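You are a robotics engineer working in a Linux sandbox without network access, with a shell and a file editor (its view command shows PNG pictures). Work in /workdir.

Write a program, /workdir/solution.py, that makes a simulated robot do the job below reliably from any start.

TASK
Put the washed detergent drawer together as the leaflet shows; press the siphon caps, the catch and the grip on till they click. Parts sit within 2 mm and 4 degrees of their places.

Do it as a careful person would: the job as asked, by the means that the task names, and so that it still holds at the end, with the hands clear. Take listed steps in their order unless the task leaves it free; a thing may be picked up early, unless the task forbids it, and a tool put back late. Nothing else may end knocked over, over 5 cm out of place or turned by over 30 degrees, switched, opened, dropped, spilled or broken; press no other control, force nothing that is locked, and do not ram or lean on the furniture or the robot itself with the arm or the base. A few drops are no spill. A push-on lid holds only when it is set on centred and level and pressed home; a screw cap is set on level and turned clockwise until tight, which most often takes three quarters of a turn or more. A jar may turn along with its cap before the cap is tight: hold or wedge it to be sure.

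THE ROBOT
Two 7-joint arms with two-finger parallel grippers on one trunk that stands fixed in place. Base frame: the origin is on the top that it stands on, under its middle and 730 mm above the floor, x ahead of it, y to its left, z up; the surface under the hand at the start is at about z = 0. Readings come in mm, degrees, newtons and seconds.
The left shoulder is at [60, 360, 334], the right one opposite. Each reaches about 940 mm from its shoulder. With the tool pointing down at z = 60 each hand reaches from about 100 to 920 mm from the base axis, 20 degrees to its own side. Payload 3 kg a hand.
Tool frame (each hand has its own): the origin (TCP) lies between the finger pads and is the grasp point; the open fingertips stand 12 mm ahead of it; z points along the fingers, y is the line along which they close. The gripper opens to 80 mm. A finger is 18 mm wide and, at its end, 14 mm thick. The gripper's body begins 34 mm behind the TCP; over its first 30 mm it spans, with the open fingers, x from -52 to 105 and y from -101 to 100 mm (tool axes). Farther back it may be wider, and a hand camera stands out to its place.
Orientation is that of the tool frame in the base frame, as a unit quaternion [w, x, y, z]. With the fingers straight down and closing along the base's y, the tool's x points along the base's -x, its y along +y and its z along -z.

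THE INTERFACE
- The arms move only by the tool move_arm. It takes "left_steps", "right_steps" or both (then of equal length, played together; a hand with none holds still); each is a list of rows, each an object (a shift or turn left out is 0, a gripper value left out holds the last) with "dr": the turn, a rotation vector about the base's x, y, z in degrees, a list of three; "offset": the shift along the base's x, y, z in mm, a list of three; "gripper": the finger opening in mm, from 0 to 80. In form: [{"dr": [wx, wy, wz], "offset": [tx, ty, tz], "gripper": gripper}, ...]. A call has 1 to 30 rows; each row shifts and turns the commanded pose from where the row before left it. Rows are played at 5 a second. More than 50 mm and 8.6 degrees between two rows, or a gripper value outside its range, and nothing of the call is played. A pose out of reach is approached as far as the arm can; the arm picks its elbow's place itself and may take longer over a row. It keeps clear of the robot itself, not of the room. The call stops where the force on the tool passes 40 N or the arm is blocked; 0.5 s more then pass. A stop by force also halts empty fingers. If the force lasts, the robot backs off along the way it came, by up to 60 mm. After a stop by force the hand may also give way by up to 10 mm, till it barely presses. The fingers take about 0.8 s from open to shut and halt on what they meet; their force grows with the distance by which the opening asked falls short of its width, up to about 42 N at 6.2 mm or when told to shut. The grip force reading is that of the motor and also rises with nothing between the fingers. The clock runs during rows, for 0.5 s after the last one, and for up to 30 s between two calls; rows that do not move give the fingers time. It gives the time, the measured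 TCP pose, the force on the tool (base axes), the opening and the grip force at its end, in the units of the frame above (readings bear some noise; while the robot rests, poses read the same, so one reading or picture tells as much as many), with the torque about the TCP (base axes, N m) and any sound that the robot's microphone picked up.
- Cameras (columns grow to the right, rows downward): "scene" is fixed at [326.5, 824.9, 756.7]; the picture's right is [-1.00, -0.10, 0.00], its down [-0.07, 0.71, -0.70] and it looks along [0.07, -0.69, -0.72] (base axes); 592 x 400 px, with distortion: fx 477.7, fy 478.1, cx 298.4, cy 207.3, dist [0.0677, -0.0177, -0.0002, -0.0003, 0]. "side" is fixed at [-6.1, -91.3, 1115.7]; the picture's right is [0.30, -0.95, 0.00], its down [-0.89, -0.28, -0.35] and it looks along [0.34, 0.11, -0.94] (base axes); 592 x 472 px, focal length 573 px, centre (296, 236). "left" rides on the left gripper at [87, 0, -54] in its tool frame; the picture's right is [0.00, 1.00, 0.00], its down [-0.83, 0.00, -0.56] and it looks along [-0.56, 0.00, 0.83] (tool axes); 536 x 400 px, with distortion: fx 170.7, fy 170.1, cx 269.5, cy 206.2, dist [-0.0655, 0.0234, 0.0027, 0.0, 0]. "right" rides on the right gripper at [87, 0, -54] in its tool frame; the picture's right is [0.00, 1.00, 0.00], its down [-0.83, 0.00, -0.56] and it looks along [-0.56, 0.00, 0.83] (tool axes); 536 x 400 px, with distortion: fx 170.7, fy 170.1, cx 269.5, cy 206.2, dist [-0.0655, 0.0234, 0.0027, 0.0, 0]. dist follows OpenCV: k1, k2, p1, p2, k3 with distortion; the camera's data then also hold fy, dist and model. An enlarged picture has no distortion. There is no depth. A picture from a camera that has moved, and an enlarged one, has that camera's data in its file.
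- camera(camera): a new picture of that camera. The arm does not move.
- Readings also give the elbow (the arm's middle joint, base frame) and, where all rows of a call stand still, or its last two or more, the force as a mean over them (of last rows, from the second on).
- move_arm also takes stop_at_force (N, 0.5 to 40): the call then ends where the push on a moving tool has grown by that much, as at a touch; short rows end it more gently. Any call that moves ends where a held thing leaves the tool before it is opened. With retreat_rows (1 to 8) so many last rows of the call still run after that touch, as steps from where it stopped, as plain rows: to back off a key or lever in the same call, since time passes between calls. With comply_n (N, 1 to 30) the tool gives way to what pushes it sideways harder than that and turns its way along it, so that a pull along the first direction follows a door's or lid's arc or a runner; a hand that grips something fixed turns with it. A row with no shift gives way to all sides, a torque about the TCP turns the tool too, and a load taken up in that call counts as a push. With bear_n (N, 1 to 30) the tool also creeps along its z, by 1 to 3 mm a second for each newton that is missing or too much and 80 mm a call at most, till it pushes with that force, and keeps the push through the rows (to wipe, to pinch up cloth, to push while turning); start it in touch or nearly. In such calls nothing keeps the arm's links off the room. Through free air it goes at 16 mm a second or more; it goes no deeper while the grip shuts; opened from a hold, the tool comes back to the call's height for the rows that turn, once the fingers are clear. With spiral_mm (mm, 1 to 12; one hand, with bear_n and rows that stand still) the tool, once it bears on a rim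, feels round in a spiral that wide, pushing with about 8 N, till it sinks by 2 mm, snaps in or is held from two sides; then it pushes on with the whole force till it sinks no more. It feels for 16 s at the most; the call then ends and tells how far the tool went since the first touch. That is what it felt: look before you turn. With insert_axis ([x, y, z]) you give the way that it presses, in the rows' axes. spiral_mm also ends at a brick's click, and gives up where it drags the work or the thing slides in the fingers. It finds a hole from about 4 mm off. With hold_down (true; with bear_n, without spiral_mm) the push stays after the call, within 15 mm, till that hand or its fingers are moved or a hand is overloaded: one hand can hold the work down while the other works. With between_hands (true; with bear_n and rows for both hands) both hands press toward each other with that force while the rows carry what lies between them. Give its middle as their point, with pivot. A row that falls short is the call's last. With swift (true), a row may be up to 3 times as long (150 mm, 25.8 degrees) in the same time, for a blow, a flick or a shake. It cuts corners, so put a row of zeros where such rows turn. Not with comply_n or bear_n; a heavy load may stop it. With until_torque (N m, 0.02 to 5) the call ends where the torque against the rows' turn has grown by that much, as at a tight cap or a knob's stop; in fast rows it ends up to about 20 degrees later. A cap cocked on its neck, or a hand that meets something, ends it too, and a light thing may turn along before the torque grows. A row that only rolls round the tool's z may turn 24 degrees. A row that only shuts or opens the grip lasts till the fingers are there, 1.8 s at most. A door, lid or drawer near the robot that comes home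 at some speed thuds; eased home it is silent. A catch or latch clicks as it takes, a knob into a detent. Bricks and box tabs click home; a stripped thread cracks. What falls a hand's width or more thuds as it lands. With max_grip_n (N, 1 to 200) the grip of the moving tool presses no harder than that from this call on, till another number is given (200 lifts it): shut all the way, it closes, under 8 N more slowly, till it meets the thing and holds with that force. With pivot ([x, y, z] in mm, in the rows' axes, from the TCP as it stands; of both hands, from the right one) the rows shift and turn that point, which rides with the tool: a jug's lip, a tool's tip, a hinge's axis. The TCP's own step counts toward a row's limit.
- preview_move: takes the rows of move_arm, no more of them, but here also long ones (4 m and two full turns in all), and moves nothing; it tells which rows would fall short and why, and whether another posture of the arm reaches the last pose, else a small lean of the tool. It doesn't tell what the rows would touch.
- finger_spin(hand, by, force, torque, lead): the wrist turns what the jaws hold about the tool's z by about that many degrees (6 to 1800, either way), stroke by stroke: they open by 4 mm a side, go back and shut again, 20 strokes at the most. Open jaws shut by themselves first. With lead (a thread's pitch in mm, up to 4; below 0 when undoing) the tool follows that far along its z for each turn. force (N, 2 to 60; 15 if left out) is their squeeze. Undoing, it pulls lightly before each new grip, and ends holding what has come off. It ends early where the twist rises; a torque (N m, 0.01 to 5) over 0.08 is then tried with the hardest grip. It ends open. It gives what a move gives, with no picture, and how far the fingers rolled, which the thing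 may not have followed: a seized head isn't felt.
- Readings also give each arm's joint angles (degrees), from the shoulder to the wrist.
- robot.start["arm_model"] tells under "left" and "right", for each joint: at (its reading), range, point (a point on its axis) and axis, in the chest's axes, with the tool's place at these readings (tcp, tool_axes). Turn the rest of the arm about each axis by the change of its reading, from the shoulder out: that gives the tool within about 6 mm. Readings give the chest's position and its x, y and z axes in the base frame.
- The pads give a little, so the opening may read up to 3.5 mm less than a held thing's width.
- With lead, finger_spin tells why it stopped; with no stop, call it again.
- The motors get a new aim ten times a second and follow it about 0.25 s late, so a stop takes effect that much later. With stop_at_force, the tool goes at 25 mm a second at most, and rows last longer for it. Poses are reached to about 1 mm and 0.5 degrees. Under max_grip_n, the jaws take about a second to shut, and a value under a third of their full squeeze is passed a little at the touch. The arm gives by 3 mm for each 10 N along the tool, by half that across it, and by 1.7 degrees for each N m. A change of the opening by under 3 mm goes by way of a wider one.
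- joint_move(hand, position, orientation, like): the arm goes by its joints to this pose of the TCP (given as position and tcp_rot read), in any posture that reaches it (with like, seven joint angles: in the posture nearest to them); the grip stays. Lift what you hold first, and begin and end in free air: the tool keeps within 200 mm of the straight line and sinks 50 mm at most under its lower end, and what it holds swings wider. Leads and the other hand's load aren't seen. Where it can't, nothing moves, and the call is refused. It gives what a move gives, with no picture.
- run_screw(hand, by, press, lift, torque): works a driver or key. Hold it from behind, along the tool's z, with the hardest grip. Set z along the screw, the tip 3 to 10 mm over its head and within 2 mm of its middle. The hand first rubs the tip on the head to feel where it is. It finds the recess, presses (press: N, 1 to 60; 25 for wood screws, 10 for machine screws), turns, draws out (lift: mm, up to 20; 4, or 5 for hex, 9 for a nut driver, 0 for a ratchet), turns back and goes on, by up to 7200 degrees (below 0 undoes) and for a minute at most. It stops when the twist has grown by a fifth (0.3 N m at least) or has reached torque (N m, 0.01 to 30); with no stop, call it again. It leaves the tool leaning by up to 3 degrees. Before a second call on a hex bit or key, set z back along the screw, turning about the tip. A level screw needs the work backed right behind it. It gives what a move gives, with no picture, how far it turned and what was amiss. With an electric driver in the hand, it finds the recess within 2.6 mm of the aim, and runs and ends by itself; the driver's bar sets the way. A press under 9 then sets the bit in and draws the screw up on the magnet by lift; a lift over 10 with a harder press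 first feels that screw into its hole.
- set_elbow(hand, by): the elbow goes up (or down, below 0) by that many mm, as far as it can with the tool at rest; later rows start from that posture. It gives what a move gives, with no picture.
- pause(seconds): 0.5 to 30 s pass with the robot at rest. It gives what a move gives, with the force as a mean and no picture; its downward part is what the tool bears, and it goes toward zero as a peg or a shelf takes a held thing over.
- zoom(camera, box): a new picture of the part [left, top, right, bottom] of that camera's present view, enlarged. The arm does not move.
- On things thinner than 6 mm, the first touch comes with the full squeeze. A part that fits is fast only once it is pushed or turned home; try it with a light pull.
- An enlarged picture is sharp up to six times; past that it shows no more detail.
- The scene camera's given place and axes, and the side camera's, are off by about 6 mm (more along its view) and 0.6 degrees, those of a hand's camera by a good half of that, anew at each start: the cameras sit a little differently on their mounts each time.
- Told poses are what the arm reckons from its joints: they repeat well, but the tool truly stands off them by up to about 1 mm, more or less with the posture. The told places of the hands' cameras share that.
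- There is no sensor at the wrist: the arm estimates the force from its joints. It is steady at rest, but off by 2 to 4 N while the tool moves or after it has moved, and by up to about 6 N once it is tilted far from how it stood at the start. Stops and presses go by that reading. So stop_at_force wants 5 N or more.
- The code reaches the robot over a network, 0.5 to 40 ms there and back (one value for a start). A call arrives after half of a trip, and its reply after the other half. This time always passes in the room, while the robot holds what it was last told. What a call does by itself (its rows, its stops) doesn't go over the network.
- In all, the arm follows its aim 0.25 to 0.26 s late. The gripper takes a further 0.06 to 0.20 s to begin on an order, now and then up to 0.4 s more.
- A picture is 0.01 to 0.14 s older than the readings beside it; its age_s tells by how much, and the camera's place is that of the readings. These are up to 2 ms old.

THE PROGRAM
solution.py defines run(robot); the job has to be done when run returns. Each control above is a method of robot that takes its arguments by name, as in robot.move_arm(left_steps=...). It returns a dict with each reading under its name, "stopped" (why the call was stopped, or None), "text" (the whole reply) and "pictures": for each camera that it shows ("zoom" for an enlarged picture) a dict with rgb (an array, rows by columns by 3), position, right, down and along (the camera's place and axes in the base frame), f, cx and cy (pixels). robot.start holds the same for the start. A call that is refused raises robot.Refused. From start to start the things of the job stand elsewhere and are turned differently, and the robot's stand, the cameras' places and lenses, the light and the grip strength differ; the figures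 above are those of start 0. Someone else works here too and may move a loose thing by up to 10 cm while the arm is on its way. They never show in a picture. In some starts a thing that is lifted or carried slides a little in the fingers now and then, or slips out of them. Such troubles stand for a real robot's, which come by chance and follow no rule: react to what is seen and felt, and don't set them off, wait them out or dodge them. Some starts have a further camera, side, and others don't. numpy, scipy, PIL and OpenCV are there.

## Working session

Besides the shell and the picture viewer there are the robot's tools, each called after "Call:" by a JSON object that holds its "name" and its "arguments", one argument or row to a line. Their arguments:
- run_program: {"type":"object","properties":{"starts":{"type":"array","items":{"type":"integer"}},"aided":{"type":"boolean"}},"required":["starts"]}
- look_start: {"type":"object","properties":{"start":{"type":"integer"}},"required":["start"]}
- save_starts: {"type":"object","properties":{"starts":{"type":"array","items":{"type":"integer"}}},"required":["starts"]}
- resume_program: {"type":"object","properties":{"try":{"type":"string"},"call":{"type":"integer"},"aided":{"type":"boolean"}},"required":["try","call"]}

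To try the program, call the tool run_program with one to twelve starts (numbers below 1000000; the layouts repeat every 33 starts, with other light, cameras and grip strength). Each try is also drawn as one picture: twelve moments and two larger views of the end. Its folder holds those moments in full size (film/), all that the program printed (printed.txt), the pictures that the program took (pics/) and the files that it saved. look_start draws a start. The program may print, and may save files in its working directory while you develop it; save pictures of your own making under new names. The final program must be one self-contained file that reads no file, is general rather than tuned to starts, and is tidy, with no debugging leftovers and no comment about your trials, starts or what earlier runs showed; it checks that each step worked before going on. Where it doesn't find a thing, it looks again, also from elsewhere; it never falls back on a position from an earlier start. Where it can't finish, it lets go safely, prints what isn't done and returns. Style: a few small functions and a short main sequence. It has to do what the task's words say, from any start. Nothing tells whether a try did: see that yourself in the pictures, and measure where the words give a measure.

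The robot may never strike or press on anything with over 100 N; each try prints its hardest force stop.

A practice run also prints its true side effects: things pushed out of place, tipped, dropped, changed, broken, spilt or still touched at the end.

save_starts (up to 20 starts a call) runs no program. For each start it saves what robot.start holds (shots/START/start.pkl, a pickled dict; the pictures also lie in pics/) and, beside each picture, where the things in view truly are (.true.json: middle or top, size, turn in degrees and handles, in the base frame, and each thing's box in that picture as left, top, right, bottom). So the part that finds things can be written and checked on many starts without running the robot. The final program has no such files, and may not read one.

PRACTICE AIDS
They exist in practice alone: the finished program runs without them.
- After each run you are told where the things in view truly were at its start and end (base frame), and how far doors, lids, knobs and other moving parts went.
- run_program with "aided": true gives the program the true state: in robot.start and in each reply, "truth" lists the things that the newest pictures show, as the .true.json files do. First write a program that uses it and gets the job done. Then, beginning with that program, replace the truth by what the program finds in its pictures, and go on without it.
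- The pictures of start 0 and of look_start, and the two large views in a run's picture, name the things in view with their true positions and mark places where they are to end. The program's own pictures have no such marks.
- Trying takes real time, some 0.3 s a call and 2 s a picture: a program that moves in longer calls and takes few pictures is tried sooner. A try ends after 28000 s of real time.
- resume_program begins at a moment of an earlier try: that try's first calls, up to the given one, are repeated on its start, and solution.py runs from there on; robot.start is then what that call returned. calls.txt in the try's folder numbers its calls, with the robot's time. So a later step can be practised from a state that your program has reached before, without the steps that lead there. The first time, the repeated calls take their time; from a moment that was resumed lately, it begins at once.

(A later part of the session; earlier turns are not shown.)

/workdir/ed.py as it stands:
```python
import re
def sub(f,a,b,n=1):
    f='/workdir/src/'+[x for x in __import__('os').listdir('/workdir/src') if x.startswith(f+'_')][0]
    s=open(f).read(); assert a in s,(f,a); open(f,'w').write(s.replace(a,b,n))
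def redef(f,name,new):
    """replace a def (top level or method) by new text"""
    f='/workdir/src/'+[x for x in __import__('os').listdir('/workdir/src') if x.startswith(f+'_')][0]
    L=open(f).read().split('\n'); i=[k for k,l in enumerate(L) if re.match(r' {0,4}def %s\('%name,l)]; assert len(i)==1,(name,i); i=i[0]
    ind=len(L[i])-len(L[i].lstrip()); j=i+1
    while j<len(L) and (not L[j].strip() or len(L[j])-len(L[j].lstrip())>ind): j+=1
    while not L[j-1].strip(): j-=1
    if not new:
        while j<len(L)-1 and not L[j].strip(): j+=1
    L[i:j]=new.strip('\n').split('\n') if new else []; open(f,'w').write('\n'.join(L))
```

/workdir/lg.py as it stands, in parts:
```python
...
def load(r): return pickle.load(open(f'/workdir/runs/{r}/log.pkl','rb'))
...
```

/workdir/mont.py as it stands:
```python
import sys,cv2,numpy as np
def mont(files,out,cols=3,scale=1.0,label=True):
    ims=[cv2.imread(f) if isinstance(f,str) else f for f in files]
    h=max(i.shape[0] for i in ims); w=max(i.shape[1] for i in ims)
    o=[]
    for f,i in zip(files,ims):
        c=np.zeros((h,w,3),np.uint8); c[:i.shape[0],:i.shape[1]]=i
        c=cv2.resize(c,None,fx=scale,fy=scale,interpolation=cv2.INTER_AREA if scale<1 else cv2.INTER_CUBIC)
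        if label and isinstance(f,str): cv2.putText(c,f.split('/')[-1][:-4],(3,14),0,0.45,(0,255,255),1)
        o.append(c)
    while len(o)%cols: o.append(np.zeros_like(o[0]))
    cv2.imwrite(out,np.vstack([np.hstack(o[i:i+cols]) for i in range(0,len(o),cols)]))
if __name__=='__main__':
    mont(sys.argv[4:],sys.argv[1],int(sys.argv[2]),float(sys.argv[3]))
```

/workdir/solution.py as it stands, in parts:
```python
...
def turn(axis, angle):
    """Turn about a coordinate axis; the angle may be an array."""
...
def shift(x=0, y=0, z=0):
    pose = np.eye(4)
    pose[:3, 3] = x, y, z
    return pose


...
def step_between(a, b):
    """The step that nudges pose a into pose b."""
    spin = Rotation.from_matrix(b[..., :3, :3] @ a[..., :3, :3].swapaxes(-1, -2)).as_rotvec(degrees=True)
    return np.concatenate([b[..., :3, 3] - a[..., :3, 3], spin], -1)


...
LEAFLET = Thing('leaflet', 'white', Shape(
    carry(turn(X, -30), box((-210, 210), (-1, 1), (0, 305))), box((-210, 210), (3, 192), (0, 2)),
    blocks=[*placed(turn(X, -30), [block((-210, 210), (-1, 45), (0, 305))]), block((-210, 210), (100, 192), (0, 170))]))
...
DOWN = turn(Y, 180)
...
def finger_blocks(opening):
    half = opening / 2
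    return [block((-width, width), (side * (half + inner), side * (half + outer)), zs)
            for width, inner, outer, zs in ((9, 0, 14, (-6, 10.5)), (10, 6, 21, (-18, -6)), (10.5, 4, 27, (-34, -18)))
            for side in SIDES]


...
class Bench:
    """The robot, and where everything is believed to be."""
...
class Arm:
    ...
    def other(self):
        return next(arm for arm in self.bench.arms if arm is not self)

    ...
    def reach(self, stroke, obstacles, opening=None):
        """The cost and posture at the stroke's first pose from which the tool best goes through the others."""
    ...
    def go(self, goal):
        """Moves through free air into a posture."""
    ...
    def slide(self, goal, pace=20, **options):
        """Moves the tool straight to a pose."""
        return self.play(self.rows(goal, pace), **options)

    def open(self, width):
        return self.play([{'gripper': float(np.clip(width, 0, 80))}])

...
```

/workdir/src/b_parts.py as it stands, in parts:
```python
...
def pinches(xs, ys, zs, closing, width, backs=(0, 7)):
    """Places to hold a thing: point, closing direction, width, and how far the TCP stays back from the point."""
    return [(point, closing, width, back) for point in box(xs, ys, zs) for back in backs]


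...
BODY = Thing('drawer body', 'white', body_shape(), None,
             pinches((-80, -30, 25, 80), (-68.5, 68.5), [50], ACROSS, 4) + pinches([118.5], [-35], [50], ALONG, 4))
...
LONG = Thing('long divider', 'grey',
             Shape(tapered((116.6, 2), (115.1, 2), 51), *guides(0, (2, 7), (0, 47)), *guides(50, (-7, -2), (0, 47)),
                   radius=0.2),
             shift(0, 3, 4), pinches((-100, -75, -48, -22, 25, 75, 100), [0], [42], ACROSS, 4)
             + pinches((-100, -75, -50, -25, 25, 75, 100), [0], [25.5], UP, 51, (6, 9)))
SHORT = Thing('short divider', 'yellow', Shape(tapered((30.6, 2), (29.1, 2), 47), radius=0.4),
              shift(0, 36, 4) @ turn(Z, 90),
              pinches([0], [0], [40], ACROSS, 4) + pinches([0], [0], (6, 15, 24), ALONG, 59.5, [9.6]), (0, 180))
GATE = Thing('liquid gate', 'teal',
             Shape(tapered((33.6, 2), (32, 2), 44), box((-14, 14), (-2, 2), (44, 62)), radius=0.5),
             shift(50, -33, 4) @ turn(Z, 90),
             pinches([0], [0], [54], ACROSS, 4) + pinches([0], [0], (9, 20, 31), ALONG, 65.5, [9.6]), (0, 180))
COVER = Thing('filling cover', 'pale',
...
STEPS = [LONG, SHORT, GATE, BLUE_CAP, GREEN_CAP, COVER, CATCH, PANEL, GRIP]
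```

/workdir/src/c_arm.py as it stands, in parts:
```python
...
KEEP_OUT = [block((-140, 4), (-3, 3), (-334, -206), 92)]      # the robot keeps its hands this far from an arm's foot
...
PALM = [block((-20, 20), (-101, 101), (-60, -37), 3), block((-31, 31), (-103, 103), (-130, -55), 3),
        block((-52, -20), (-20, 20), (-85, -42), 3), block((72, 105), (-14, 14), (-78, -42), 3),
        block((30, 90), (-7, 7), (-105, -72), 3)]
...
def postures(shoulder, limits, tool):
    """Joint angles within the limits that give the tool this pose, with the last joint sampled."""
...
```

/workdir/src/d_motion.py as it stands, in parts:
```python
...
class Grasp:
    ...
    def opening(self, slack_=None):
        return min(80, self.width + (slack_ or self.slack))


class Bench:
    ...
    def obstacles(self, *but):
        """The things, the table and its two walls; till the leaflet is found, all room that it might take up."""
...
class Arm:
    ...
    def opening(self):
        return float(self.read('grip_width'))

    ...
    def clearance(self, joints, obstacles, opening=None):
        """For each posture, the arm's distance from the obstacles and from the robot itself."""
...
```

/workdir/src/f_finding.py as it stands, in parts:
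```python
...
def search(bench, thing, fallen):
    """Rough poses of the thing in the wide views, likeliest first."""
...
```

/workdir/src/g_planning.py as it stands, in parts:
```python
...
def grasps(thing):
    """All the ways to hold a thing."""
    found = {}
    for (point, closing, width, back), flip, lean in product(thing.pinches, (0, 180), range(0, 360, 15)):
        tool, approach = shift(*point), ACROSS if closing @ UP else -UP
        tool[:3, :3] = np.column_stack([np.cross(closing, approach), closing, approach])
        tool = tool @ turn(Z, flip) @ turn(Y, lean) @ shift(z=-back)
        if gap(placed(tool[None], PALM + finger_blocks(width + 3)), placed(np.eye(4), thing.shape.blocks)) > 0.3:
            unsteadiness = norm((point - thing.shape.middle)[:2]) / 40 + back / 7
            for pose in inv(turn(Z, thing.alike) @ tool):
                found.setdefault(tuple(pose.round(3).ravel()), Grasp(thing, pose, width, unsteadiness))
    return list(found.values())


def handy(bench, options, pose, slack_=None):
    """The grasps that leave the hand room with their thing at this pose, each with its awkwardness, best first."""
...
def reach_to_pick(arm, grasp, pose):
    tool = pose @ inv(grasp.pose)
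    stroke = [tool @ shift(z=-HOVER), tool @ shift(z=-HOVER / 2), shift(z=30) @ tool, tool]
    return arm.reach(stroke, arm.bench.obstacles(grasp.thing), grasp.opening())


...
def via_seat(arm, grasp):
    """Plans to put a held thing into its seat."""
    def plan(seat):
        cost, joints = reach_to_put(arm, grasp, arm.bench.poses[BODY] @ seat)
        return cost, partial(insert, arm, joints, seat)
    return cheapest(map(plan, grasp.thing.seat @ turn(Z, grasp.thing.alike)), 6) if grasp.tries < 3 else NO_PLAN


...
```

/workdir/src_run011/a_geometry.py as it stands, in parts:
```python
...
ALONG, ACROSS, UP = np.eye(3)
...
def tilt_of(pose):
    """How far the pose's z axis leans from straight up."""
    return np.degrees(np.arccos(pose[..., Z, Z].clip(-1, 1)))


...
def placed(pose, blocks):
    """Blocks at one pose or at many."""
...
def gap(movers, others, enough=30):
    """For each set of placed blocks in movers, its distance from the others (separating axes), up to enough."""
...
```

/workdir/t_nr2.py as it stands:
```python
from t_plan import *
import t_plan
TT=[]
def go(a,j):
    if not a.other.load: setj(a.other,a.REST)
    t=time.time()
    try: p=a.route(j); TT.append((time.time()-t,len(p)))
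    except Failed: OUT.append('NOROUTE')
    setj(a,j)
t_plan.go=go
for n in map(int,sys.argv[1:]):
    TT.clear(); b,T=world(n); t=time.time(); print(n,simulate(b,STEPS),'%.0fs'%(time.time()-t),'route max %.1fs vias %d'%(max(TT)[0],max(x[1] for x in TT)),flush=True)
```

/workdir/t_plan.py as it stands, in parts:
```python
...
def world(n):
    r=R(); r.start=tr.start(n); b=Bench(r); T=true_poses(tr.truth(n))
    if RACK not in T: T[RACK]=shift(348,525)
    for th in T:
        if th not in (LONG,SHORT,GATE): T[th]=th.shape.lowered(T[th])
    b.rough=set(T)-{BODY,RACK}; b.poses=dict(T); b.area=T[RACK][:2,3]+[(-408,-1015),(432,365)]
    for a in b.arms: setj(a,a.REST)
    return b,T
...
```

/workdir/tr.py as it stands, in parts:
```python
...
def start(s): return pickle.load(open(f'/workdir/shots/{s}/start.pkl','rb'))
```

```bash
cd /workdir && pkill -f "t_nr2.py 0 8"; cat t_map.py | head -30; python3 t_map.py 11 4 0 >/dev/null; cat > e1.py <<'E'
from t_plan import *
b,T=world(11)
for th in (LONG,SHORT): b.poses[th]=b.poses[BODY]@th.seat; b.fitted.append(th)
th=GATE; b.rough.discard(th); print(b.poses[th][:3,3],(b.poses[BODY]@th.seat)[:3,3],b.poses[BODY])
for c,g in handy(b,grasps(th),b.poses[th]):
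    print(g.width,'%.1f'%c,'%.0f'%(180-tilt_of(b.poses[th]@inv(g.pose))),inv(g.pose)[:3,3],[('%.1f'%reach_to_pick(a,g,b.poses[th])[0],'%.1f'%via_seat(a,g)[0]) for a in b.arms])
E
python3 e1.py
```

```text
from t_plan import *
COL={'white':(255,255,255),'grey':(150,150,150),'yellow':(0,220,220),'teal':(160,160,0),'blue':(255,80,0),'green':(0,200,0),'pale':(255,210,170),'red':(0,0,255),'black':(0,0,0),'wood':(40,100,160)}
def top(b,text='',s=0.42,extra=()):
    im=np.full((int(900*s),int(1200*s),3),90,np.uint8); px=lambda p:((np.column_stack([620-p[:,1],800-p[:,0]])*s)*16).astype(np.int32)
    def poly(p,c,fill=True):
        h=cv2.convexHull(px(p)); (cv2.fillConvexPoly(im,h,c,16,4) if fill else cv2.polylines(im,[h],True,c,1,16,4))
    for bl in [placed(np.eye(4),MAST[:2])]+[placed(a.shoulder,FOOT) for a in b.arms]:
        for r in bl: poly(np.vstack([rod(*(r[:2]+np.array(q)*r[3:5]),r[6]+.1,(0,0)) for q in product(SIDES,SIDES)]),(120,110,130))
    for th,p in sorted(b.poses.items(),key=lambda o:o[0] is not RACK):
        for sd in th.shape.solids: poly(carry(p,sd),COL[th.colour],th not in(BODY,LEAFLET))
    for th,p in extra:
        for sd in th.shape.solids: poly(carry(p,sd),(255,0,255),False)
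    cv2.putText(im,text,(3,16),0,.55,(0,255,255),1); return im
if __name__=='__main__': mont([top(world(n)[0],str(n)) for n in map(int,sys.argv[1:])],'pics/m.png',4)
[238. 325.   6.] [309.26 -68.78   4.  ] [[  0.03   1.     0.   340.5 ]
 [ -1.     0.03   0.   -17.66]
 [  0.     0.     1.     0.  ]
 [  0.     0.     0.     1.  ]]
4 0.0 0 [-0.  0. 54.] [('inf', '0.9'), ('inf', '1.1')]
4 0.0 0 [ 0. -0. 54.] [('inf', '0.9'), ('inf', '1.1')]
4 1.0 0 [ 0. -0. 61.] [('inf', '1.9'), ('inf', '2.1')]
4 1.0 0 [-0.  0. 61.] [('inf', '1.9'), ('inf', '2.1')]
65.5 1.4 0 [ 0.   0.  29.6] [('8.7', 'inf'), ('1.7', 'inf')]
65.5 1.4 0 [-0.  -0.  29.6] [('inf', 'inf'), ('inf', 'inf')]
65.5 1.4 0 [ 0.   0.  40.6] [('inf', 'inf'), ('1.7', 'inf')]
65.5 1.4 0 [-0.  -0.  40.6] [('inf', 'inf'), ('inf', 'inf')]
4 1.5 15 [ 0.  0. 54.] [('inf', '2.3'), ('inf', '2.4')]
4 1.5 15 [-0. -0. 54.] [('inf', '2.3'), ('inf', '2.4')]
4 1.5 15 [ 0. -0. 54.] [('inf', '2.6'), ('inf', '2.7')]
4 1.5 15 [-0.  0. 54.] [('inf', '2.6'), ('inf', '2.7')]
4 2.5 15 [ 1.81 -0.   60.76] [('inf', '3.6'), ('inf', '3.7')]
4 2.5 15 [-1.81  0.   60.76] [('inf', '3.6'), ('inf', '3.7')]
4 2.5 15 [ 1.81  0.   60.76] [('inf', '3.3'), ('inf', '3.4')]
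4 2.5 15 [-1.81  0.   60.76] [('inf', '3.3'), ('inf', '3.4')]
65.5 2.9 15 [ 0.    2.48 40.27] [('inf', 'inf'), ('1.2', 'inf')]
65.5 2.9 15 [-0.   -2.48 40.27] [('inf', 'inf'), ('inf', 'inf')]
65.5 2.9 15 [ 0.   -2.48 40.27] [('inf', 'inf'), ('inf', 'inf')]
65.5 2.9 15 [ 0.    2.48 40.27] [('inf', 'inf'), ('inf', 'inf')]
65.5 2.9 15 [ 0.    2.48 29.27] [('inf', 'inf'), ('1.1', 'inf')]
65.5 2.9 15 [-0.   -2.48 29.27] [('inf', 'inf'), ('inf', 'inf')]
65.5 2.9 15 [ 0.   -2.48 29.27] [('inf', 'inf'), ('inf', 'inf')]
65.5 2.9 15 [ 0.    2.48 29.27] [('inf', 'inf'), ('inf', 'inf')]
4 3.0 30 [ 0.  0. 54.] [('inf', '3.8'), ('inf', '3.8')]
4 3.0 30 [-0.  0. 54.] [('inf', '3.8'), ('inf', '3.8')]
4 3.0 30 [-0. -0. 54.] [('inf', '4.9'), ('inf', '5.4')]
4 3.0 30 [ 0.  0. 54.] [('inf', '4.9'), ('inf', '5.4')]
4 4.0 30 [-3.5   0.   60.06] [('inf', '4.8'), ('inf', '4.8')]
4 4.0 30 [ 3.5   0.   60.06] [('inf', '4.8'), ('inf', '4.8')]
4 4.0 30 [ 3.5  -0.   60.06] [('inf', '5.9'), ('inf', '6.4')]
4 4.0 30 [-3.5   0.   60.06] [('inf', '5.9'), ('inf', '6.4')]
65.5 4.4 30 [ 0.   -4.8  28.31] [('inf', 'inf'), ('inf', 'inf')]
65.5 4.4 30 [ 0.    4.8  28.31] [('4.5', 'inf'), ('3.4', 'inf')]
65.5 4.4 30 [ 0.   -4.8  39.31] [('inf', 'inf'), ('inf', 'inf')]
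65.5 4.4 30 [ 0.    4.8  39.31] [('4.5', 'inf'), ('3.3', 'inf')]
65.5 4.4 30 [ 0.    4.8  39.31] [('2.8', 'inf'), ('1.2', 'inf')]
65.5 4.4 30 [-0.   -4.8  28.31] [('inf', 'inf'), ('inf', 'inf')]
65.5 4.4 30 [-0.   -4.8  39.31] [('inf', 'inf'), ('inf', 'inf')]
4 4.5 45 [-0.  0. 54.] [('inf', '5.8'), ('inf', '5.7')]
4 4.5 45 [ 0.  0. 54.] [('inf', '5.8'), ('inf', '5.7')]
65.5 4.6 30 [ 0.    4.8  28.31] [('2.8', 'inf'), ('1.2', 'inf')]
4 5.3 45 [-0.  0. 54.] [('inf', 'inf'), ('inf', '9.3')]
4 5.3 45 [ 0.  0. 54.] [('inf', 'inf'), ('inf', '9.3')]
4 5.5 45 [-4.95  0.   58.95] [('inf', '6.4'), ('inf', '6.4')]
4 5.5 45 [ 4.95  0.   58.95] [('inf', '6.4'), ('inf', '6.4')]
4 5.5 45 [-4.95  0.   58.95] [('inf', 'inf'), ('inf', '11.5')]
4 5.5 45 [ 4.95 -0.   58.95] [('inf', 'inf'), ('inf', '11.5')]
65.5 5.9 45 [ 0.   -6.79 37.79] [('inf', 'inf'), ('inf', 'inf')]
65.5 5.9 45 [ 0.    6.79 37.79] [('0.9', 'inf'), ('1.2', 'inf')]
65.5 5.9 45 [ 0.   -6.79 26.79] [('inf', 'inf'), ('inf', 'inf')]
4 6.0 60 [ 0.  0. 54.] [('inf', '9.5'), ('inf', '9.8')]
4 6.0 60 [-0.  0. 54.] [('inf', '9.5'), ('inf', '9.8')]
65.5 6.1 30 [ 0.    4.8  17.31] [('4.4', 'inf'), ('3.3', 'inf')]
65.5 6.1 30 [ 0.   -4.8  17.31] [('inf', 'inf'), ('inf', 'inf')]
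65.5 6.1 30 [-0.   -4.8  17.31] [('inf', 'inf'), ('inf', 'inf')]
4 7.0 60 [ 6.06  0.   57.5 ] [('inf', '8.8'), ('inf', '9.2')]
4 7.0 60 [-6.06  0.   57.5 ] [('inf', '8.8'), ('inf', '9.2')]
65.5 7.4 60 [ 0.   -8.31 35.8 ] [('inf', 'inf'), ('inf', 'inf')]
65.5 7.4 60 [ 0.   -8.31 24.8 ] [('inf', 'inf'), ('inf', 'inf')]
4 7.5 75 [ 0.  0. 54.] [('inf', 'inf'), ('inf', 'inf')]
4 7.5 75 [-0.  0. 54.] [('inf', 'inf'), ('inf', 'inf')]
65.5 8.0 45 [ 0.    6.79 26.79] [('0.9', 'inf'), ('1.2', 'inf')]
65.5 8.4 45 [ 0.   -6.79 15.79] [('inf', 'inf'), ('inf', 'inf')]
4 8.5 75 [-6.76  0.   55.81] [('inf', '17.2'), ('inf', '17.4')]
4 8.5 75 [ 6.76  0.   55.81] [('inf', '17.2'), ('inf', '17.4')]
```

```bash
cd /workdir && cat p1.txt; python3 - <<'E'
from ed import *
sub('b','''             pinches([0], [0], [54], ACROSS, 4) + pinches([0], [0], (9, 20, 31), ALONG, 65.5, [9.6]), (0, 180))''',
'''             pinches([0], [0], [54], ACROSS, 4) + pinches([0], [0], [54], ALONG, 28, [4])
             + pinches([0], [0], (9, 20, 31), ALONG, 65.5, [9.6]), (0, 180))''')
sub('g','/ 40 + back / 7\n','/ 40 + back / 7 + 2 * (thing.plate and width > 4)\n')
E
timeout 500 python3 t_nr2.py 11 4; cat p1.txt
```

```text
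13  | div l0 over(75,-22) | r0 | r0 | l0 | l0 | l0 | l0 | r0 | r0 49s route max 0.3s vias 2
13  | div l0 over(75,-22) | r0 | r0 | l0 | l0 | l0 | l0 | r0 | r0 49s route max 0.3s vias 2
15  | l0 | l0 | l0 | l0 | r0 | r0 | r0 | r0 | r0 57s route max 30.8s vias 3
17  | r0 | r0 | r0 | l0 | l0 | l0 | cat NONE ! | r0 | r0 267s route max 0.4s vias 2
19  | div l0 over(25,-100) | r0 | r0 | cap drag[17. 10. -0.] r0 | r0 | r0 | r0 | r0 | l0 62s route max 0.6s vias 3
```

```bash
cd /workdir && pkill -f t_nr2.py; python3 e1.py | grep '^28'; python3 t_map.py 11 17 21 15 4 0 20 8; cat ko4.py | head -50
```

```text
28 2.6 0 [-0. -0. 58.] [('inf', 'inf'), ('inf', 'inf')]
28 2.6 0 [ 0.  0. 58.] [('inf', 'inf'), ('1.9', 'inf')]
28 4.1 15 [ 0.    1.04 57.86] [('inf', 'inf'), ('1.2', 'inf')]
28 4.1 15 [-0.   -1.04 57.86] [('inf', 'inf'), ('inf', 'inf')]
28 4.1 15 [ 0.    1.04 57.86] [('inf', 'inf'), ('inf', 'inf')]
28 4.1 15 [ 0.   -1.04 57.86] [('inf', 'inf'), ('inf', 'inf')]
28 5.6 30 [ 0.    2.   57.46] [('4.9', 'inf'), ('3.3', 'inf')]
28 5.6 30 [ 0.   -2.   57.46] [('inf', 'inf'), ('inf', 'inf')]
28 5.6 30 [ 0.    2.   57.46] [('3.1', 'inf'), ('1.2', 'inf')]
28 5.6 30 [-0.   -2.   57.46] [('inf', 'inf'), ('inf', 'inf')]
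28 11.6 90 [ 0. -4. 54.] [('inf', 'inf'), ('inf', 'inf')]
from ko import *
Dd=[d for d in DATA if 'body' in d['why'] and d['name']!='mast' and d['tool'][2,3]<160]
T=np.array([shift(*-d['c'])@d['tool'] for d in Dd])
far=gap(placed(np.array([d['tool'] for d in Dd]),PALM),placed(np.eye(4),MAST),100)
F0=placed(shift(z=334),FOOT)
g=gap(placed(T,PALM+finger_blocks(80)),F0,150); ok=(g<70)&(far>40); T=T[ok]; names=np.array([d['name'] for d in Dd])[ok]
print(len(g),ok.sum())
gp=gap(placed(T,PALM[:3]+finger_blocks(80)),F0,150); gc=gap(placed(T,PALM[3:]),F0,150)
for nm in ('own','other'):
  for lab,m,v in (('palm',gp<gc,gp),('cam',gc<=gp,gc)):
    for lo,hi in ((0,35),(35,60),(60,90),(90,120),(120,160)):
        s=m&(T[:,2,3]>lo)&(T[:,2,3]<=hi)&(names==nm)
        if s.any(): print(nm,lab,lo,s.sum(),np.percentile(v[s],(0,25,50,75,100)).round())
def model(x): return np.array([block((-140,x[0]),(-abs(x[1]),abs(x[1])),(-50,x[2]),x[3])])
def res(x): return np.minimum(gap(placed(T,PALM[:3]+finger_blocks(80)),model(x),150),gap(placed(T,PALM[3:]),model(x),150)-x[4])
for x0 in ([10,10,60,80,0],[50,50,120,40,0],[70,90,140,10,0]):
    s=least_squares(res,x0,loss='soft_l1',f_scale=3,diff_step=1e-2); print(s.x,s.cost,np.percentile(res(s.x),(0,5,25,50,75,90,95,100)).round())
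```

View /workdir/pics/m.png

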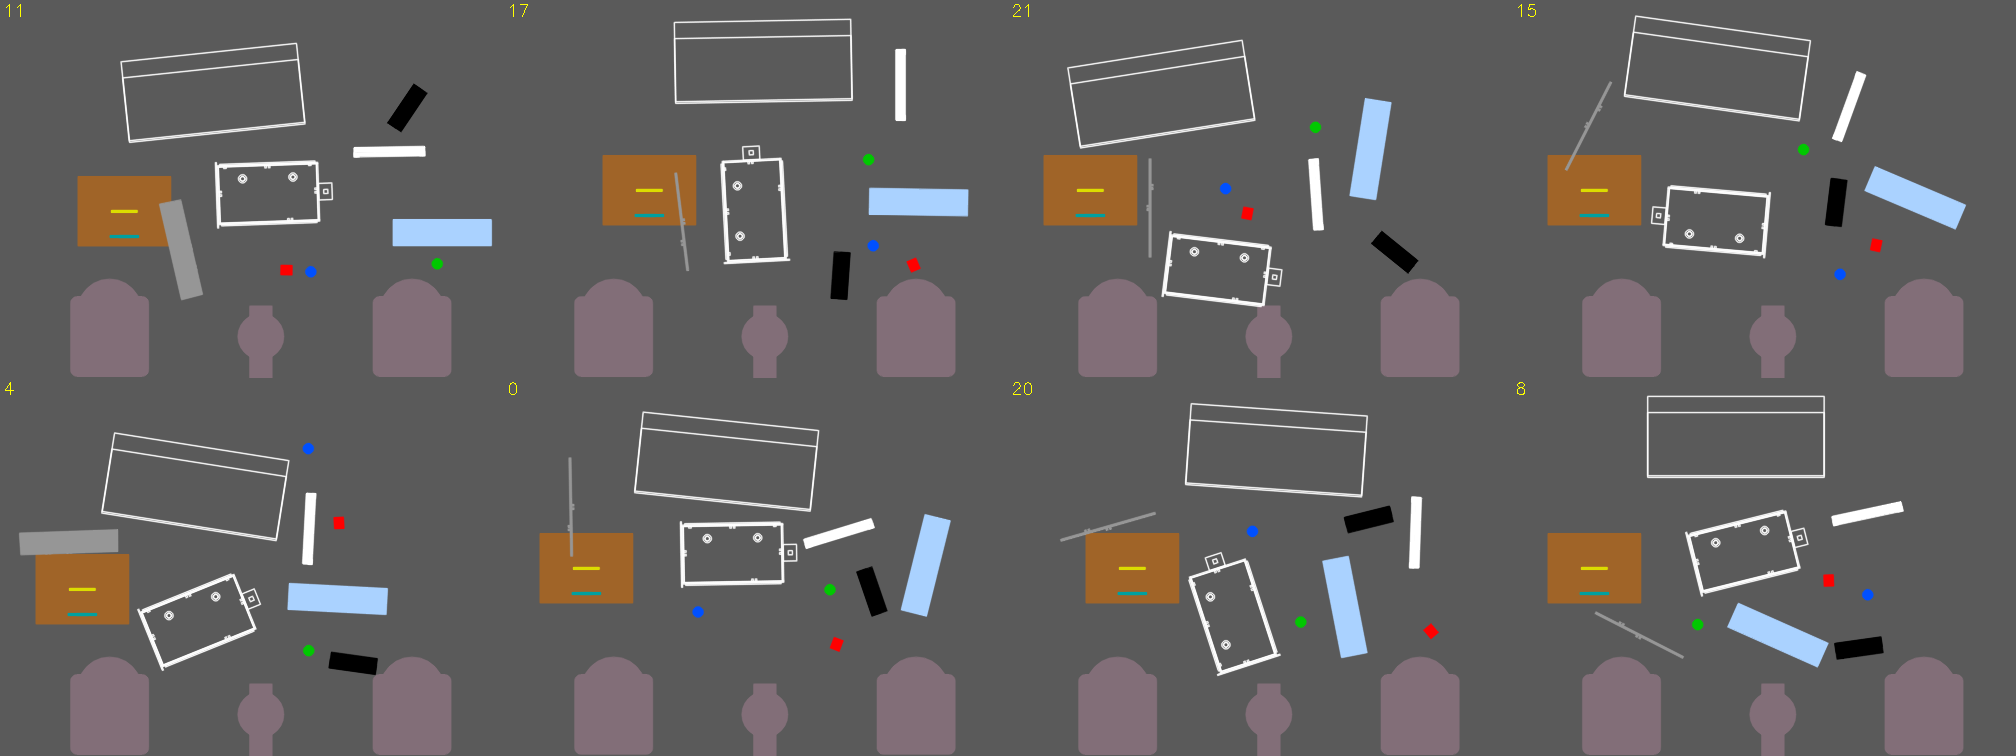

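```bash
cd /workdir && python3 - <<'E'
from ed import *
sub('b','ALONG, 28, [4])','ALONG, 28, [7])')
E
python3 e1.py | grep '^28'; cat > e2.py <<'E'
from t_plan import *
b,T=world(int(sys.argv[1])); th=STEPS[int(sys.argv[2])]
for t in STEPS[:STEPS.index(th)]: b.poses[t]=b.poses[BODY]@t.seat; b.fitted.append(t); b.rough.discard(t)
b.rough.discard(th); print(b.poses[th],(b.poses[BODY]@th.seat)[:3,3])
for c,g in handy(b,grasps(th),b.poses[th]):
    if g.unsteadiness>0.9: continue
    tool=b.poses[th]@inv(g.pose); s=''
    for a in b.arms:
        J=postures(a.shoulder,a.limits,tool)
        f,o=a.clearance(J,b.obstacles(th),g.opening()) if len(J) else (np.array([-99]),)*2
        s+=' | n%d free %.0f own %.0f %.1f seat %.1f'%(len(J),f.max(),o.max(),reach_to_pick(a,g,b.poses[th])[0],via_seat(a,g)[0])
    print(g.width,'%.1f'%c,tool[:3,Z],tool[:3,X],'ko %.0f'%gap(placed(tool[None],PALM),placed(b.arms[1].shoulder,KEEP_OUT))[0],s)
E
python3 e2.py 17 6
```

```text
28 3.0 0 [-0. -0. 61.] [('inf', 'inf'), ('inf', 'inf')]
28 3.0 0 [ 0.  0. 61.] [('8.6', 'inf'), ('1.9', 'inf')]
28 4.5 15 [ 0.    1.81 60.76] [('inf', 'inf'), ('inf', 'inf')]
28 4.5 15 [ 0.   -1.81 60.76] [('inf', 'inf'), ('inf', 'inf')]
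28 4.5 15 [ 0.    1.81 60.76] [('inf', 'inf'), ('1.2', 'inf')]
28 4.5 15 [-0.   -1.81 60.76] [('inf', 'inf'), ('inf', 'inf')]
28 6.0 30 [ 0.    3.5  60.06] [('4.3', 'inf'), ('2.7', 'inf')]
28 6.0 30 [ 0.   -3.5  60.06] [('inf', 'inf'), ('inf', 'inf')]
28 6.0 30 [ 0.    3.5  60.06] [('3.0', 'inf'), ('1.2', 'inf')]
28 6.0 30 [-0.   -3.5  60.06] [('inf', 'inf'), ('inf', 'inf')]
28 7.5 45 [ 0.   -4.95 58.95] [('inf', 'inf'), ('inf', 'inf')]
28 7.5 45 [-0.   -4.95 58.95] [('inf', 'inf'), ('inf', 'inf')]
28 7.5 45 [ 0.    4.95 58.95] [('0.9', 'inf'), ('1.2', 'inf')]
28 7.5 45 [ 0.    4.95 58.95] [('1.6', 'inf'), ('1.3', 'inf')]
28 9.0 60 [ 0.   -6.06 57.5 ] [('inf', 'inf'), ('inf', 'inf')]
28 9.0 60 [ 0.    6.06 57.5 ] [('0.7', 'inf'), ('inf', 'inf')]
28 10.5 75 [ 0.   -6.76 55.81] [('inf', 'inf'), ('inf', 'inf')]
28 12.0 90 [ 0. -7. 54.] [('inf', 'inf'), ('inf', 'inf')]
[[  -0.39   -0.92    0.    170.  ]
 [   0.92   -0.39    0.   -354.  ]
 [   0.      0.      1.      0.  ]
 [   0.      0.      0.      1.  ]] [437.48  32.42  30.  ]
26 0.0 [ 0.  0. -1.] [ 0.39 -0.92  0.  ] ko -93  | n25 free 5 own -93 inf seat 1.7 | n9 free 5 own -93 inf seat 1.7
26 0.0 [ 0.  0. -1.] [-0.39  0.92  0.  ] ko -93  | n25 free 5 own -93 inf seat 2.0 | n9 free 5 own -93 inf seat 1.9
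22 0.0 [ 0.  0. -1.] [-0.92 -0.39  0.  ] ko -76  | n19 free 3 own -76 inf seat inf | n7 free 3 own -76 inf seat inf
22 0.0 [ 0.  0. -1.] [0.92 0.39 0.  ] ko -45  | n25 free 3 own -45 inf seat inf | n10 free 3 own -45 inf seat inf
22 1.5 [ 0.24  0.1  -0.97] [-0.89 -0.38 -0.26] ko -76  | n17 free 2 own -76 inf seat inf | n0 free -99 own -99 inf seat inf
26 1.5 [ 0.1  -0.24 -0.97] [ 0.38 -0.89  0.26] ko -99  | n33 free 4 own -99 inf seat 3.8 | n20 free 4 own -99 inf seat 3.8
22 1.5 [ 0.24  0.1  -0.97] [0.89 0.38 0.26] ko -63  | n24 free 2 own -63 inf seat inf | n0 free -99 own -99 inf seat inf
22 1.5 [-0.24 -0.1  -0.97] [-0.89 -0.38  0.26] ko -74  | n25 free 2 own -74 inf seat inf | n43 free 2 own -74 inf seat inf
26 1.5 [ 0.1  -0.24 -0.97] [-0.38  0.89 -0.26] ko -99  | n33 free 4 own -99 inf seat 4.2 | n22 free 4 own -99 inf seat 4.1
22 1.5 [-0.24 -0.1  -0.97] [ 0.89  0.38 -0.26] ko -33  | n29 free 2 own -33 inf seat inf | n57 free 2 own -33 inf seat inf
26 1.5 [-0.1   0.24 -0.97] [-0.38  0.89  0.26] ko -78  | n17 free 4 own -78 inf seat 4.4 | n42 free 4 own -78 inf seat 4.3
26 1.5 [-0.1   0.24 -0.97] [ 0.38 -0.89 -0.26] ko -78  | n17 free 4 own -78 inf seat 5.5 | n43 free 4 own -78 inf seat 5.4
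26 3.0 [ 0.2  -0.46 -0.87] [ 0.34 -0.8   0.5 ] ko -99  | n46 free 2 own -99 inf seat 5.7 | n52 free 2 own -99 inf seat 5.8
26 3.0 [-0.2   0.46 -0.87] [-0.34  0.8   0.5 ] ko -61  | n0 free -99 own -99 inf seat inf | n44 free 2 own -61 inf seat inf
26 4.5 [-0.28  0.65 -0.71] [-0.28  0.65  0.71] ko -50  | n0 free -99 own -99 inf seat inf | n33 free 2 own -50 inf seat inf
26 4.5 [ 0.28 -0.65 -0.71] [ 0.28 -0.65  0.71] ko -99  | n149 free 2 own -99 inf seat 7.3 | n42 free 2 own -99 inf seat 7.4
```

```bash
cd /workdir && sed -i 's/if g.unsteadiness>0.9: continue/if g.unsteadiness<0.9: continue/' e2.py; python3 e2.py 17 6 | tail -22; cat ko.py; cat src/p5.py; python3 ko4.py
```

```text
22 1.0 [ 0.  0. -1.] [0.92 0.39 0.  ] ko -45  | n25 free 10 own -45 inf seat inf | n7 free 10 own -45 inf seat inf
22 1.0 [ 0.  0. -1.] [-0.92 -0.39  0.  ] ko -76  | n19 free 10 own -76 inf seat inf | n4 free 10 own -76 inf seat inf
26 2.5 [ 0.1  -0.24 -0.97] [-0.38  0.89 -0.26] ko -99  | n33 free 10 own -99 inf seat 4.2 | n16 free 10 own -99 inf seat 4.1
22 2.5 [ 0.24  0.1  -0.97] [-0.89 -0.38 -0.26] ko -76  | n17 free 8 own -76 inf seat inf | n0 free -99 own -99 inf seat inf
22 2.5 [ 0.24  0.1  -0.97] [0.89 0.38 0.26] ko -65  | n24 free 8 own -65 inf seat inf | n0 free -99 own -99 inf seat inf
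22 2.5 [-0.24 -0.1  -0.97] [ 0.89  0.38 -0.26] ko -31  | n29 free 8 own -31 inf seat inf | n54 free 8 own -31 inf seat inf
22 2.5 [-0.24 -0.1  -0.97] [-0.89 -0.38  0.26] ko -73  | n25 free 8 own -73 inf seat inf | n40 free 8 own -73 inf seat inf
26 2.5 [-0.1   0.24 -0.97] [-0.38  0.89  0.26] ko -76  | n17 free 10 own -76 inf seat 5.4 | n42 free 10 own -76 inf seat 5.3
26 2.5 [-0.1   0.24 -0.97] [ 0.38 -0.89 -0.26] ko -76  | n17 free 10 own -76 inf seat 5.2 | n41 free 10 own -76 inf seat 5.2
26 2.5 [ 0.1  -0.24 -0.97] [ 0.38 -0.89  0.26] ko -99  | n33 free 10 own -99 inf seat 3.7 | n14 free 10 own -99 inf seat 3.8
26 4.0 [ 0.2  -0.46 -0.87] [ 0.34 -0.8   0.5 ] ko -99  | n49 free 8 own -99 inf seat 5.2 | n48 free 8 own -99 inf seat 5.3
26 4.0 [-0.2   0.46 -0.87] [-0.34  0.8   0.5 ] ko -58  | n0 free -99 own -99 inf seat inf | n44 free 8 own -58 inf seat inf
22 4.0 [ 0.46  0.2  -0.87] [0.8  0.34 0.5 ] ko -92  | n19 free 6 own -92 inf seat inf | n0 free -99 own -99 inf seat inf
22 4.0 [-0.46 -0.2  -0.87] [-0.8  -0.34  0.5 ] ko -55  | n30 free 6 own -55 inf seat inf | n18 free 6 own -55 inf seat inf
22 4.0 [-0.46 -0.2  -0.87] [ 0.8   0.34 -0.5 ] ko -15  | n30 free 1 own -15 inf seat inf | n34 free 1 own -15 inf seat inf
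22 4.0 [ 0.46  0.2  -0.87] [-0.8  -0.34 -0.5 ] ko -92  | n14 free 1 own -92 inf seat inf | n0 free -99 own -99 inf seat inf
26 4.0 [-0.2   0.46 -0.87] [ 0.34 -0.8  -0.5 ] ko -58  | n0 free -99 own -99 inf seat inf | n55 free 3 own -58 inf seat inf
26 4.0 [ 0.2  -0.46 -0.87] [-0.34  0.8  -0.5 ] ko -99  | n57 free 3 own -99 inf seat 5.6 | n48 free 3 own -99 inf seat 5.6
22 5.5 [-0.65 -0.28 -0.71] [-0.65 -0.28  0.71] ko -31  | n32 free 5 own -31 inf seat inf | n51 free 5 own -31 inf seat inf
22 5.5 [ 0.65  0.28 -0.71] [0.65 0.28 0.71] ko -115  | n16 free 5 own -115 inf seat inf | n34 free 5 own -115 inf seat inf
26 5.5 [ 0.28 -0.65 -0.71] [ 0.28 -0.65  0.71] ko -99  | n145 free 7 own -99 inf seat 6.7 | n39 free 7 own -99 inf seat 6.7
26 5.5 [-0.28  0.65 -0.71] [-0.28  0.65  0.71] ko -45  | n0 free -99 own -99 inf seat inf | n27 free 7 own -45 inf seat inf
from ds import *
import re,collections
o,S=pickle.load(open('/workdir/runs/012_probe70/log.pkl','rb'))
r=R(); r.start=S; B=Bench(r); DATA=[]; cnt=collections.Counter(); sh=collections.Counter()
for d in o:
    m=re.search(r'\(row (\d+): ([^;]*); short by ([\d.]+) mm and ([\d.]+)',d['r']['text'])
    why=m and re.sub(r'\(.*','',m[2]); cnt[d['name'],why,m and int(m[1])>2]+=1
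    if m and int(m[1])>2 and 'meet' in why:
        sh[m[3]]+=1; a=B.arms[d['arm']=='right']
        DATA.append(dict(arm=a,name=d['name'],why=why,way=d['way'],tool=shift(*-d['way']*((int(m[1])-1)*10-float(m[3])))@d['p'],start=d['p'],joints=d['joints'],other=d['other'],
          c=np.append({'own':a.shoulder[:2,3],'mast':(0,0),'other':a.other.shoulder[:2,3]}[d['name']],0)))
if __name__=='__main__':
    for k in sorted(cnt,key=str): print(k,cnt[k])
    print(sh)
    ims=[]
    for name in ('own','other','mast'):
      for lo,hi in ((10,80),(80,160),(160,400)):
        im=np.full((440,380,3),255,np.uint8); px=lambda p:(np.column_stack([130+p[:,0],220-p[:,1]])*16).astype(np.int32)
        for x in range(-100,250,50): cv2.line(im,(130+x,0),(130+x,440),(225,225,225) if x else (150,150,255))
        for y in range(-200,250,50): cv2.line(im,(0,220+y),(380,220+y),(225,225,225) if y else (150,150,255))
        for d in DATA:
            t=d['tool']
            if d['name']==name and t[2,2]<-.999 and lo<t[2,3]<hi:
                cv2.polylines(im,[px(carry(t,[(0,-101,0),(0,101,0)])-d['c'])],False,(0,0,0),1,16,4); cv2.circle(im,tuple(px(carry(t,[(105,0,0)])-d['c'])[0]),32,(0,0,255),-1,16,4)
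        cv2.putText(im,f'{name} z{lo}-{hi}',(3,14),0,.5,(255,0,0)); ims.append(im)
    mont(ims,'pics/m.png',3,0.9)

import pickle, time
def run(robot):
    b = Bench(robot); b.poses[LEAFLET] = shift(3000); out = []; rnd = np.random.default_rng(int(b.arms[0].tool[0, 3] * 10))
    for a in b.arms: a.slide(shift(-40, 0, 60) @ a.tool, 40)
    for a in b.arms: a.go(a.REST)
    for a, s in zip(b.arms, (1, -1)):
        for name, c in (('own', a.shoulder[:2, 3]), ('mast', (0, 0)), ('other', a.other.shoulder[:2, 3])):
            a.go(a.reach([shift(340, c[1] + 60 * s * (name != 'own'), 330) @ turn(Z, -s * 45 * (name != 'own')) @ DOWN], b.obstacles())[1])
            for k in range(260):
                way = turn(Z, rnd.uniform(-80, 80) if name == 'own' else s * rnd.uniform(-20, 100))[:3, X]
                lean = 0 if k < 170 else rnd.uniform(-60, 60)
                R = turn(Z, rnd.uniform(-150, 150) if k % 2 else rnd.choice([-90, 0, 90])) @ DOWN @ turn(Y, lean)
                z = rnd.uniform(10, 160) if k % 4 else rnd.uniform(160, 400)
                p = shift(*(np.append(c, z) + 310 * way)) @ R
                st = step_between(a.tool, p)
                rows = [{'offset': st[:3].tolist(), 'dr': st[3:].tolist()}] + [{'offset': (-10 * way).tolist()}] * 29
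                try: r = robot.preview_move(**{a.name + '_steps': rows})
                except robot.Refused as e: r = {'text': 'REFUSED %s' % e}
                out.append(dict(arm=a.name, name=name, p=p, way=way, joints=a.joints, other=a.other.joints, r={k: v for k, v in r.items() if k != 'pictures'}))
    pickle.dump((out, {k: v for k, v in robot.start.items()}), open('log.pkl', 'wb'))
250 211
own palm 0 39 [ 1. 19. 22. 27. 43.]
own palm 35 14 [19. 25. 29. 33. 60.]
own palm 60 4 [32. 34. 36. 38. 41.]
own palm 90 2 [26. 33. 40. 48. 55.]
own palm 120 6 [34. 35. 37. 41. 64.]
own cam 0 18 [17. 22. 29. 31. 33.]
own cam 35 7 [29. 35. 38. 39. 41.]
own cam 60 1 [22. 22. 22. 22. 22.]
own cam 90 1 [29. 29. 29. 29. 29.]
own cam 120 1 [37. 37. 37. 37. 37.]
other palm 0 23 [ 5. 21. 24. 26. 31.]
other palm 35 22 [21. 26. 29. 31. 38.]
other palm 60 18 [28. 30. 33. 38. 41.]
other palm 90 29 [14. 32. 38. 41. 45.]
other palm 120 6 [ 4.  7. 13. 31. 39.]
other cam 0 2 [26. 29. 32. 34. 37.]
other cam 35 9 [35. 38. 41. 45. 50.]
other cam 60 8 [ 8. 36. 43. 45. 45.]
other cam 120 1 [5. 5. 5. 5. 5.]
[-11.87   0.   144.16 100.25  10.55] 3028.06388242798 [-36. -15.  -7.   0.   5.   9.  10.  32.]
[  3.72   3.19 127.62  88.2    7.58] 2773.937617078965 [-24. -13.  -5.   0.   5.   9.  12.  32.]
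[  3.73   3.2  127.66  88.18   7.58] 2773.945731634413 [-24. -13.  -5.   0.   5.   9.  12.  32.]
```

```bash
cd /workdir && cat > src/p6.py <<'E'

import pickle, time
def run(robot):
    b = Bench(robot); b.poses[LEAFLET] = shift(3000); out = []; rnd = np.random.default_rng(5)
    for a in b.arms: a.slide(shift(-40, 0, 60) @ a.tool, 40)
    for a in b.arms: a.go(a.REST)
    for a, s in zip(b.arms, (1, -1)):
        for name, c in (('own', a.shoulder[:2, 3]), ('mast', (0, 0)), ('other', a.other.shoulder[:2, 3])):
            a.go(a.reach([shift(340, c[1] + 60 * s * (name != 'own'), 330) @ turn(Z, -s * 45 * (name != 'own')) @ DOWN], b.obstacles())[1])
            for k in range({'own': 300, 'mast': 400, 'other': 1100}[name]):
                ang = rnd.uniform(-80, 80) if name == 'own' else s * rnd.uniform(-20, 100)
                way = turn(Z, ang)[:3, X]
                lean = 0 if k % 5 == 0 else rnd.uniform(-65, 65)
                R = turn(Z, rnd.uniform(-150, 150) if k % 2 else ang + rnd.choice([0, 180]) + rnd.uniform(-35, 35)) @ DOWN @ turn(Y, lean)
                z = -gap(placed(R[None], PALM + finger_blocks(80)), b.obstacles()[:1])[0] + 3 + rnd.exponential(25)
                p = shift(*(np.append(c, z) + 280 * way)) @ R
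                st = step_between(a.tool, p)
                rows = [{'offset': st[:3].tolist(), 'dr': st[3:].tolist()}] + [{'offset': (-8 * way).tolist()}] * 29
                try: r = robot.preview_move(**{a.name + '_steps': rows})
                except robot.Refused as e: r = {'text': 'REFUSED %s' % e}
                out.append(dict(arm=a.name, name=name, p=p, way=way, joints=a.joints, other=a.other.joints, opening=a.opening, r={k: v for k, v in r.items() if k == 'text'}))
        a.other.open(36)
    pickle.dump((out, {k: v for k, v in robot.start.items()}), open('log.pkl', 'wb'))
E
cat src/[a-h]_*.py src/p6.py > solution.py
```

```text
(no output)
```

Call:
{"name": "run_program", "arguments": {
  "starts": [50],
  "aided": true
}}

```text
start 50: the program ran to its end; ended at 119 s after 3618 calls; force stops 0; side effects: none; picture: runs/013_start50/film.png
truly, at the start (base frame, mm): detergent drawer body middle [315.0, 26.0, 28.0], turned 3.0 degrees; long divider middle [273.0, 198.0, 32.0], turned -173.0 degrees; short divider middle [348.0, 275.0, 29.0], turned -90.0 degrees; liquid gate middle [288.0, 275.0, 37.0], turned -90.0 degrees; filling cover middle [320.0, -366.0, 11.0], turned -91.0 degrees; front panel middle [599.0, -323.0, 41.0], turned -90.0 degrees; siphon cap middle [216.0, -258.0, 20.0], turned -156.0 degrees; siphon cap middle [421.0, -247.0, 20.0], turned 85.0 degrees; pull grip middle [145.0, -180.0, 8.0], turned -94.0 degrees; release catch middle [170.0, -354.0, 15.0], turned 113.0 degrees; leaflet middle [655.0, 4.0, 133.0], turned -89.0 degrees
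truly, at the end (base frame, mm): detergent drawer body middle [315.0, 26.0, 28.0], turned 3.0 degrees; long divider middle [273.0, 198.0, 32.0], turned -173.0 degrees; short divider middle [348.0, 275.0, 29.0], turned -90.0 degrees; liquid gate middle [288.0, 275.0, 37.0], turned -90.0 degrees; filling cover middle [320.0, -366.0, 11.0], turned -91.0 degrees; front panel middle [599.0, -323.0, 41.0], turned -90.0 degrees; siphon cap middle [216.0, -258.0, 20.0], turned -156.0 degrees; siphon cap middle [421.0, -247.0, 20.0], turned 85.0 degrees; pull grip middle [145.0, -180.0, 8.0], turned -94.0 degrees; release catch middle [170.0, -354.0, 15.0], turned 113.0 degrees
```

```bash
cd /workdir && mv runs/013_start50 runs/013_probe50; cat > ko5.py <<'E'
from ds import *
import re,collections
o,S=pickle.load(open('/workdir/runs/013_probe50/log.pkl','rb'))
r=R(); r.start=S; B=Bench(r); DATA=[]; cnt=collections.Counter(); sh=collections.Counter()
for d in o:
    m=re.search(r'\(row (\d+): ([^;]*); short by ([\d.]+) mm and ([\d.]+)',d['r']['text'])
    why=m and m[2][:70]; cnt[d['name'],why and re.sub(r'[\d.]+','',why),m and int(m[1])>2]+=1
    if m and int(m[1])>2 and 'meet' in why:
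        sh[m[3]]+=1; a=B.arms[d['arm']=='right']
        DATA.append(dict(arm=a,name=d['name'],why=why,way=d['way'],tool=shift(*-d['way']*((int(m[1])-1)*8-float(m[3])))@d['p'],start=d['p'],opening=d['opening'],
          c=np.append({'own':a.shoulder[:2,3],'mast':(0,0),'other':a.other.shoulder[:2,3]}[d['name']],0)))
if __name__=='__main__':
    for k in sorted(cnt,key=str): print(k,cnt[k])
    print(sh, B.arms[0].shoulder[:3,3])
    rows=[]
    for d in DATA:
        if d['name']!='mast':
            t=d['tool']; hx=np.cross(t[:3,Y],-UP); a=np.degrees(np.arctan2(np.cross(d['way'],hx)[2],hx@d['way']))
            rows.append((a,np.degrees(np.arcsin(t[2,0])),norm((t[:3,3]-d['c'])[:2]),t[2,3],d['opening'],d['way'][0]))
    A=np.array(rows); A=A[(A[:,3]<50)&(A[:,5]>.7)]
    print('cam azimuth x lean(cam up +): median min radius')
    for lo in range(0,180,15):
        print('%3d'%lo,*['%4.0f(%2d)'%(np.median(s[:,2]),len(s)) if len(s) else '        ' for l in range(-60,61,15) for s in [A[(abs(A[:,0])>=lo)&(abs(A[:,0])<lo+15)&(abs(A[:,1]-l)<7.5)]]])
E
python3 ko5.py
```

```text
('mast', "the arm would meet the robot's body", False) 66
('mast', "the arm would meet the robot's body", True) 381
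('mast', 'joint  at its end ( is at the shoulder)', False) 102
('mast', 'joint  at its end ( is at the shoulder)', True) 4
('mast', 'joint ,  at its end ( is at the shoulder)', False) 227
('mast', 'joint ,  at its end ( is at the shoulder)', True) 3
('mast', 'joint , ,  at its end ( is at the shoulder)', True) 1
('mast', None, None) 16
('other', "the arm would meet the robot's body", False) 332
('other', "the arm would meet the robot's body", True) 1039
('other', 'joint  at its end ( is at the shoulder)', False) 24
('other', 'joint  at its end ( is at the shoulder)', True) 1
('other', 'joint ,  at its end ( is at the shoulder)', False) 8
('other', 'the arm is stretched', False) 259
('other', 'the arm is stretched', True) 2
('other', 'the arm would meet the other arm', False) 309
('other', 'the arm would meet the other arm', True) 226
('own', "the arm would meet the robot's body", False) 178
('own', "the arm would meet the robot's body", True) 180
('own', 'joint  at its end ( is at the shoulder)', False) 35
('own', 'joint  at its end ( is at the shoulder)', True) 75
('own', 'joint ,  at its end ( is at the shoulder)', False) 110
('own', 'joint ,  at its end ( is at the shoulder)', True) 18
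('own', 'joint , ,  at its end ( is at the shoulder)', False) 3
('own', 'joint , ,  at its end ( is at the shoulder)', True) 1
Counter({'8.0': 287, '6.0': 260, '7.0': 245, '5.0': 234, '4.0': 232, '9.0': 195, '10.0': 163, '3.0': 124, '11.0': 86}) [ 60.  359.9 333.9]
cam azimuth x lean(cam up +): median min radius
  0                    126( 5)  140( 6)  157(36)  184( 9)  218(14)  264( 3)         
 15           129( 1)  133( 7)  144( 6)  157(31)  179( 9)  224(15)  264( 4)         
 30           134( 1)  133( 5)  145( 3)  158(24)  199( 3)  209( 3)  248( 1)         
 45                    161( 2)  158( 1)  182( 8)  197( 6)  213( 3)                  
 60           179( 2)                    194( 9)  207( 4)  220( 2)  216( 3)  220( 2)
 75                    200( 2)  202( 2)  205(11)  206( 2)  204( 1)  208( 5)  239( 2)
 90           208( 1)  208( 2)  210( 2)  206(10)  201( 2)  196( 3)           190( 1)
105                    217( 2)  204( 3)  195(12)  204( 6)           174( 6)  154( 2)
120           220( 1)  211( 2)  190( 3)  187(13)  167( 5)  160( 3)  150( 6)  153( 3)
135                    204( 6)  204( 5)  190(31)  173( 7)  150( 4)  138( 4)  134( 4)
150                    215( 3)  221(13)  202(37)  181( 6)  170( 6)  142(10)  128( 6)
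165           262( 1)  240(11)  226(10)  213(45)  188( 9)  169( 4)  137(15)  120( 6)
```

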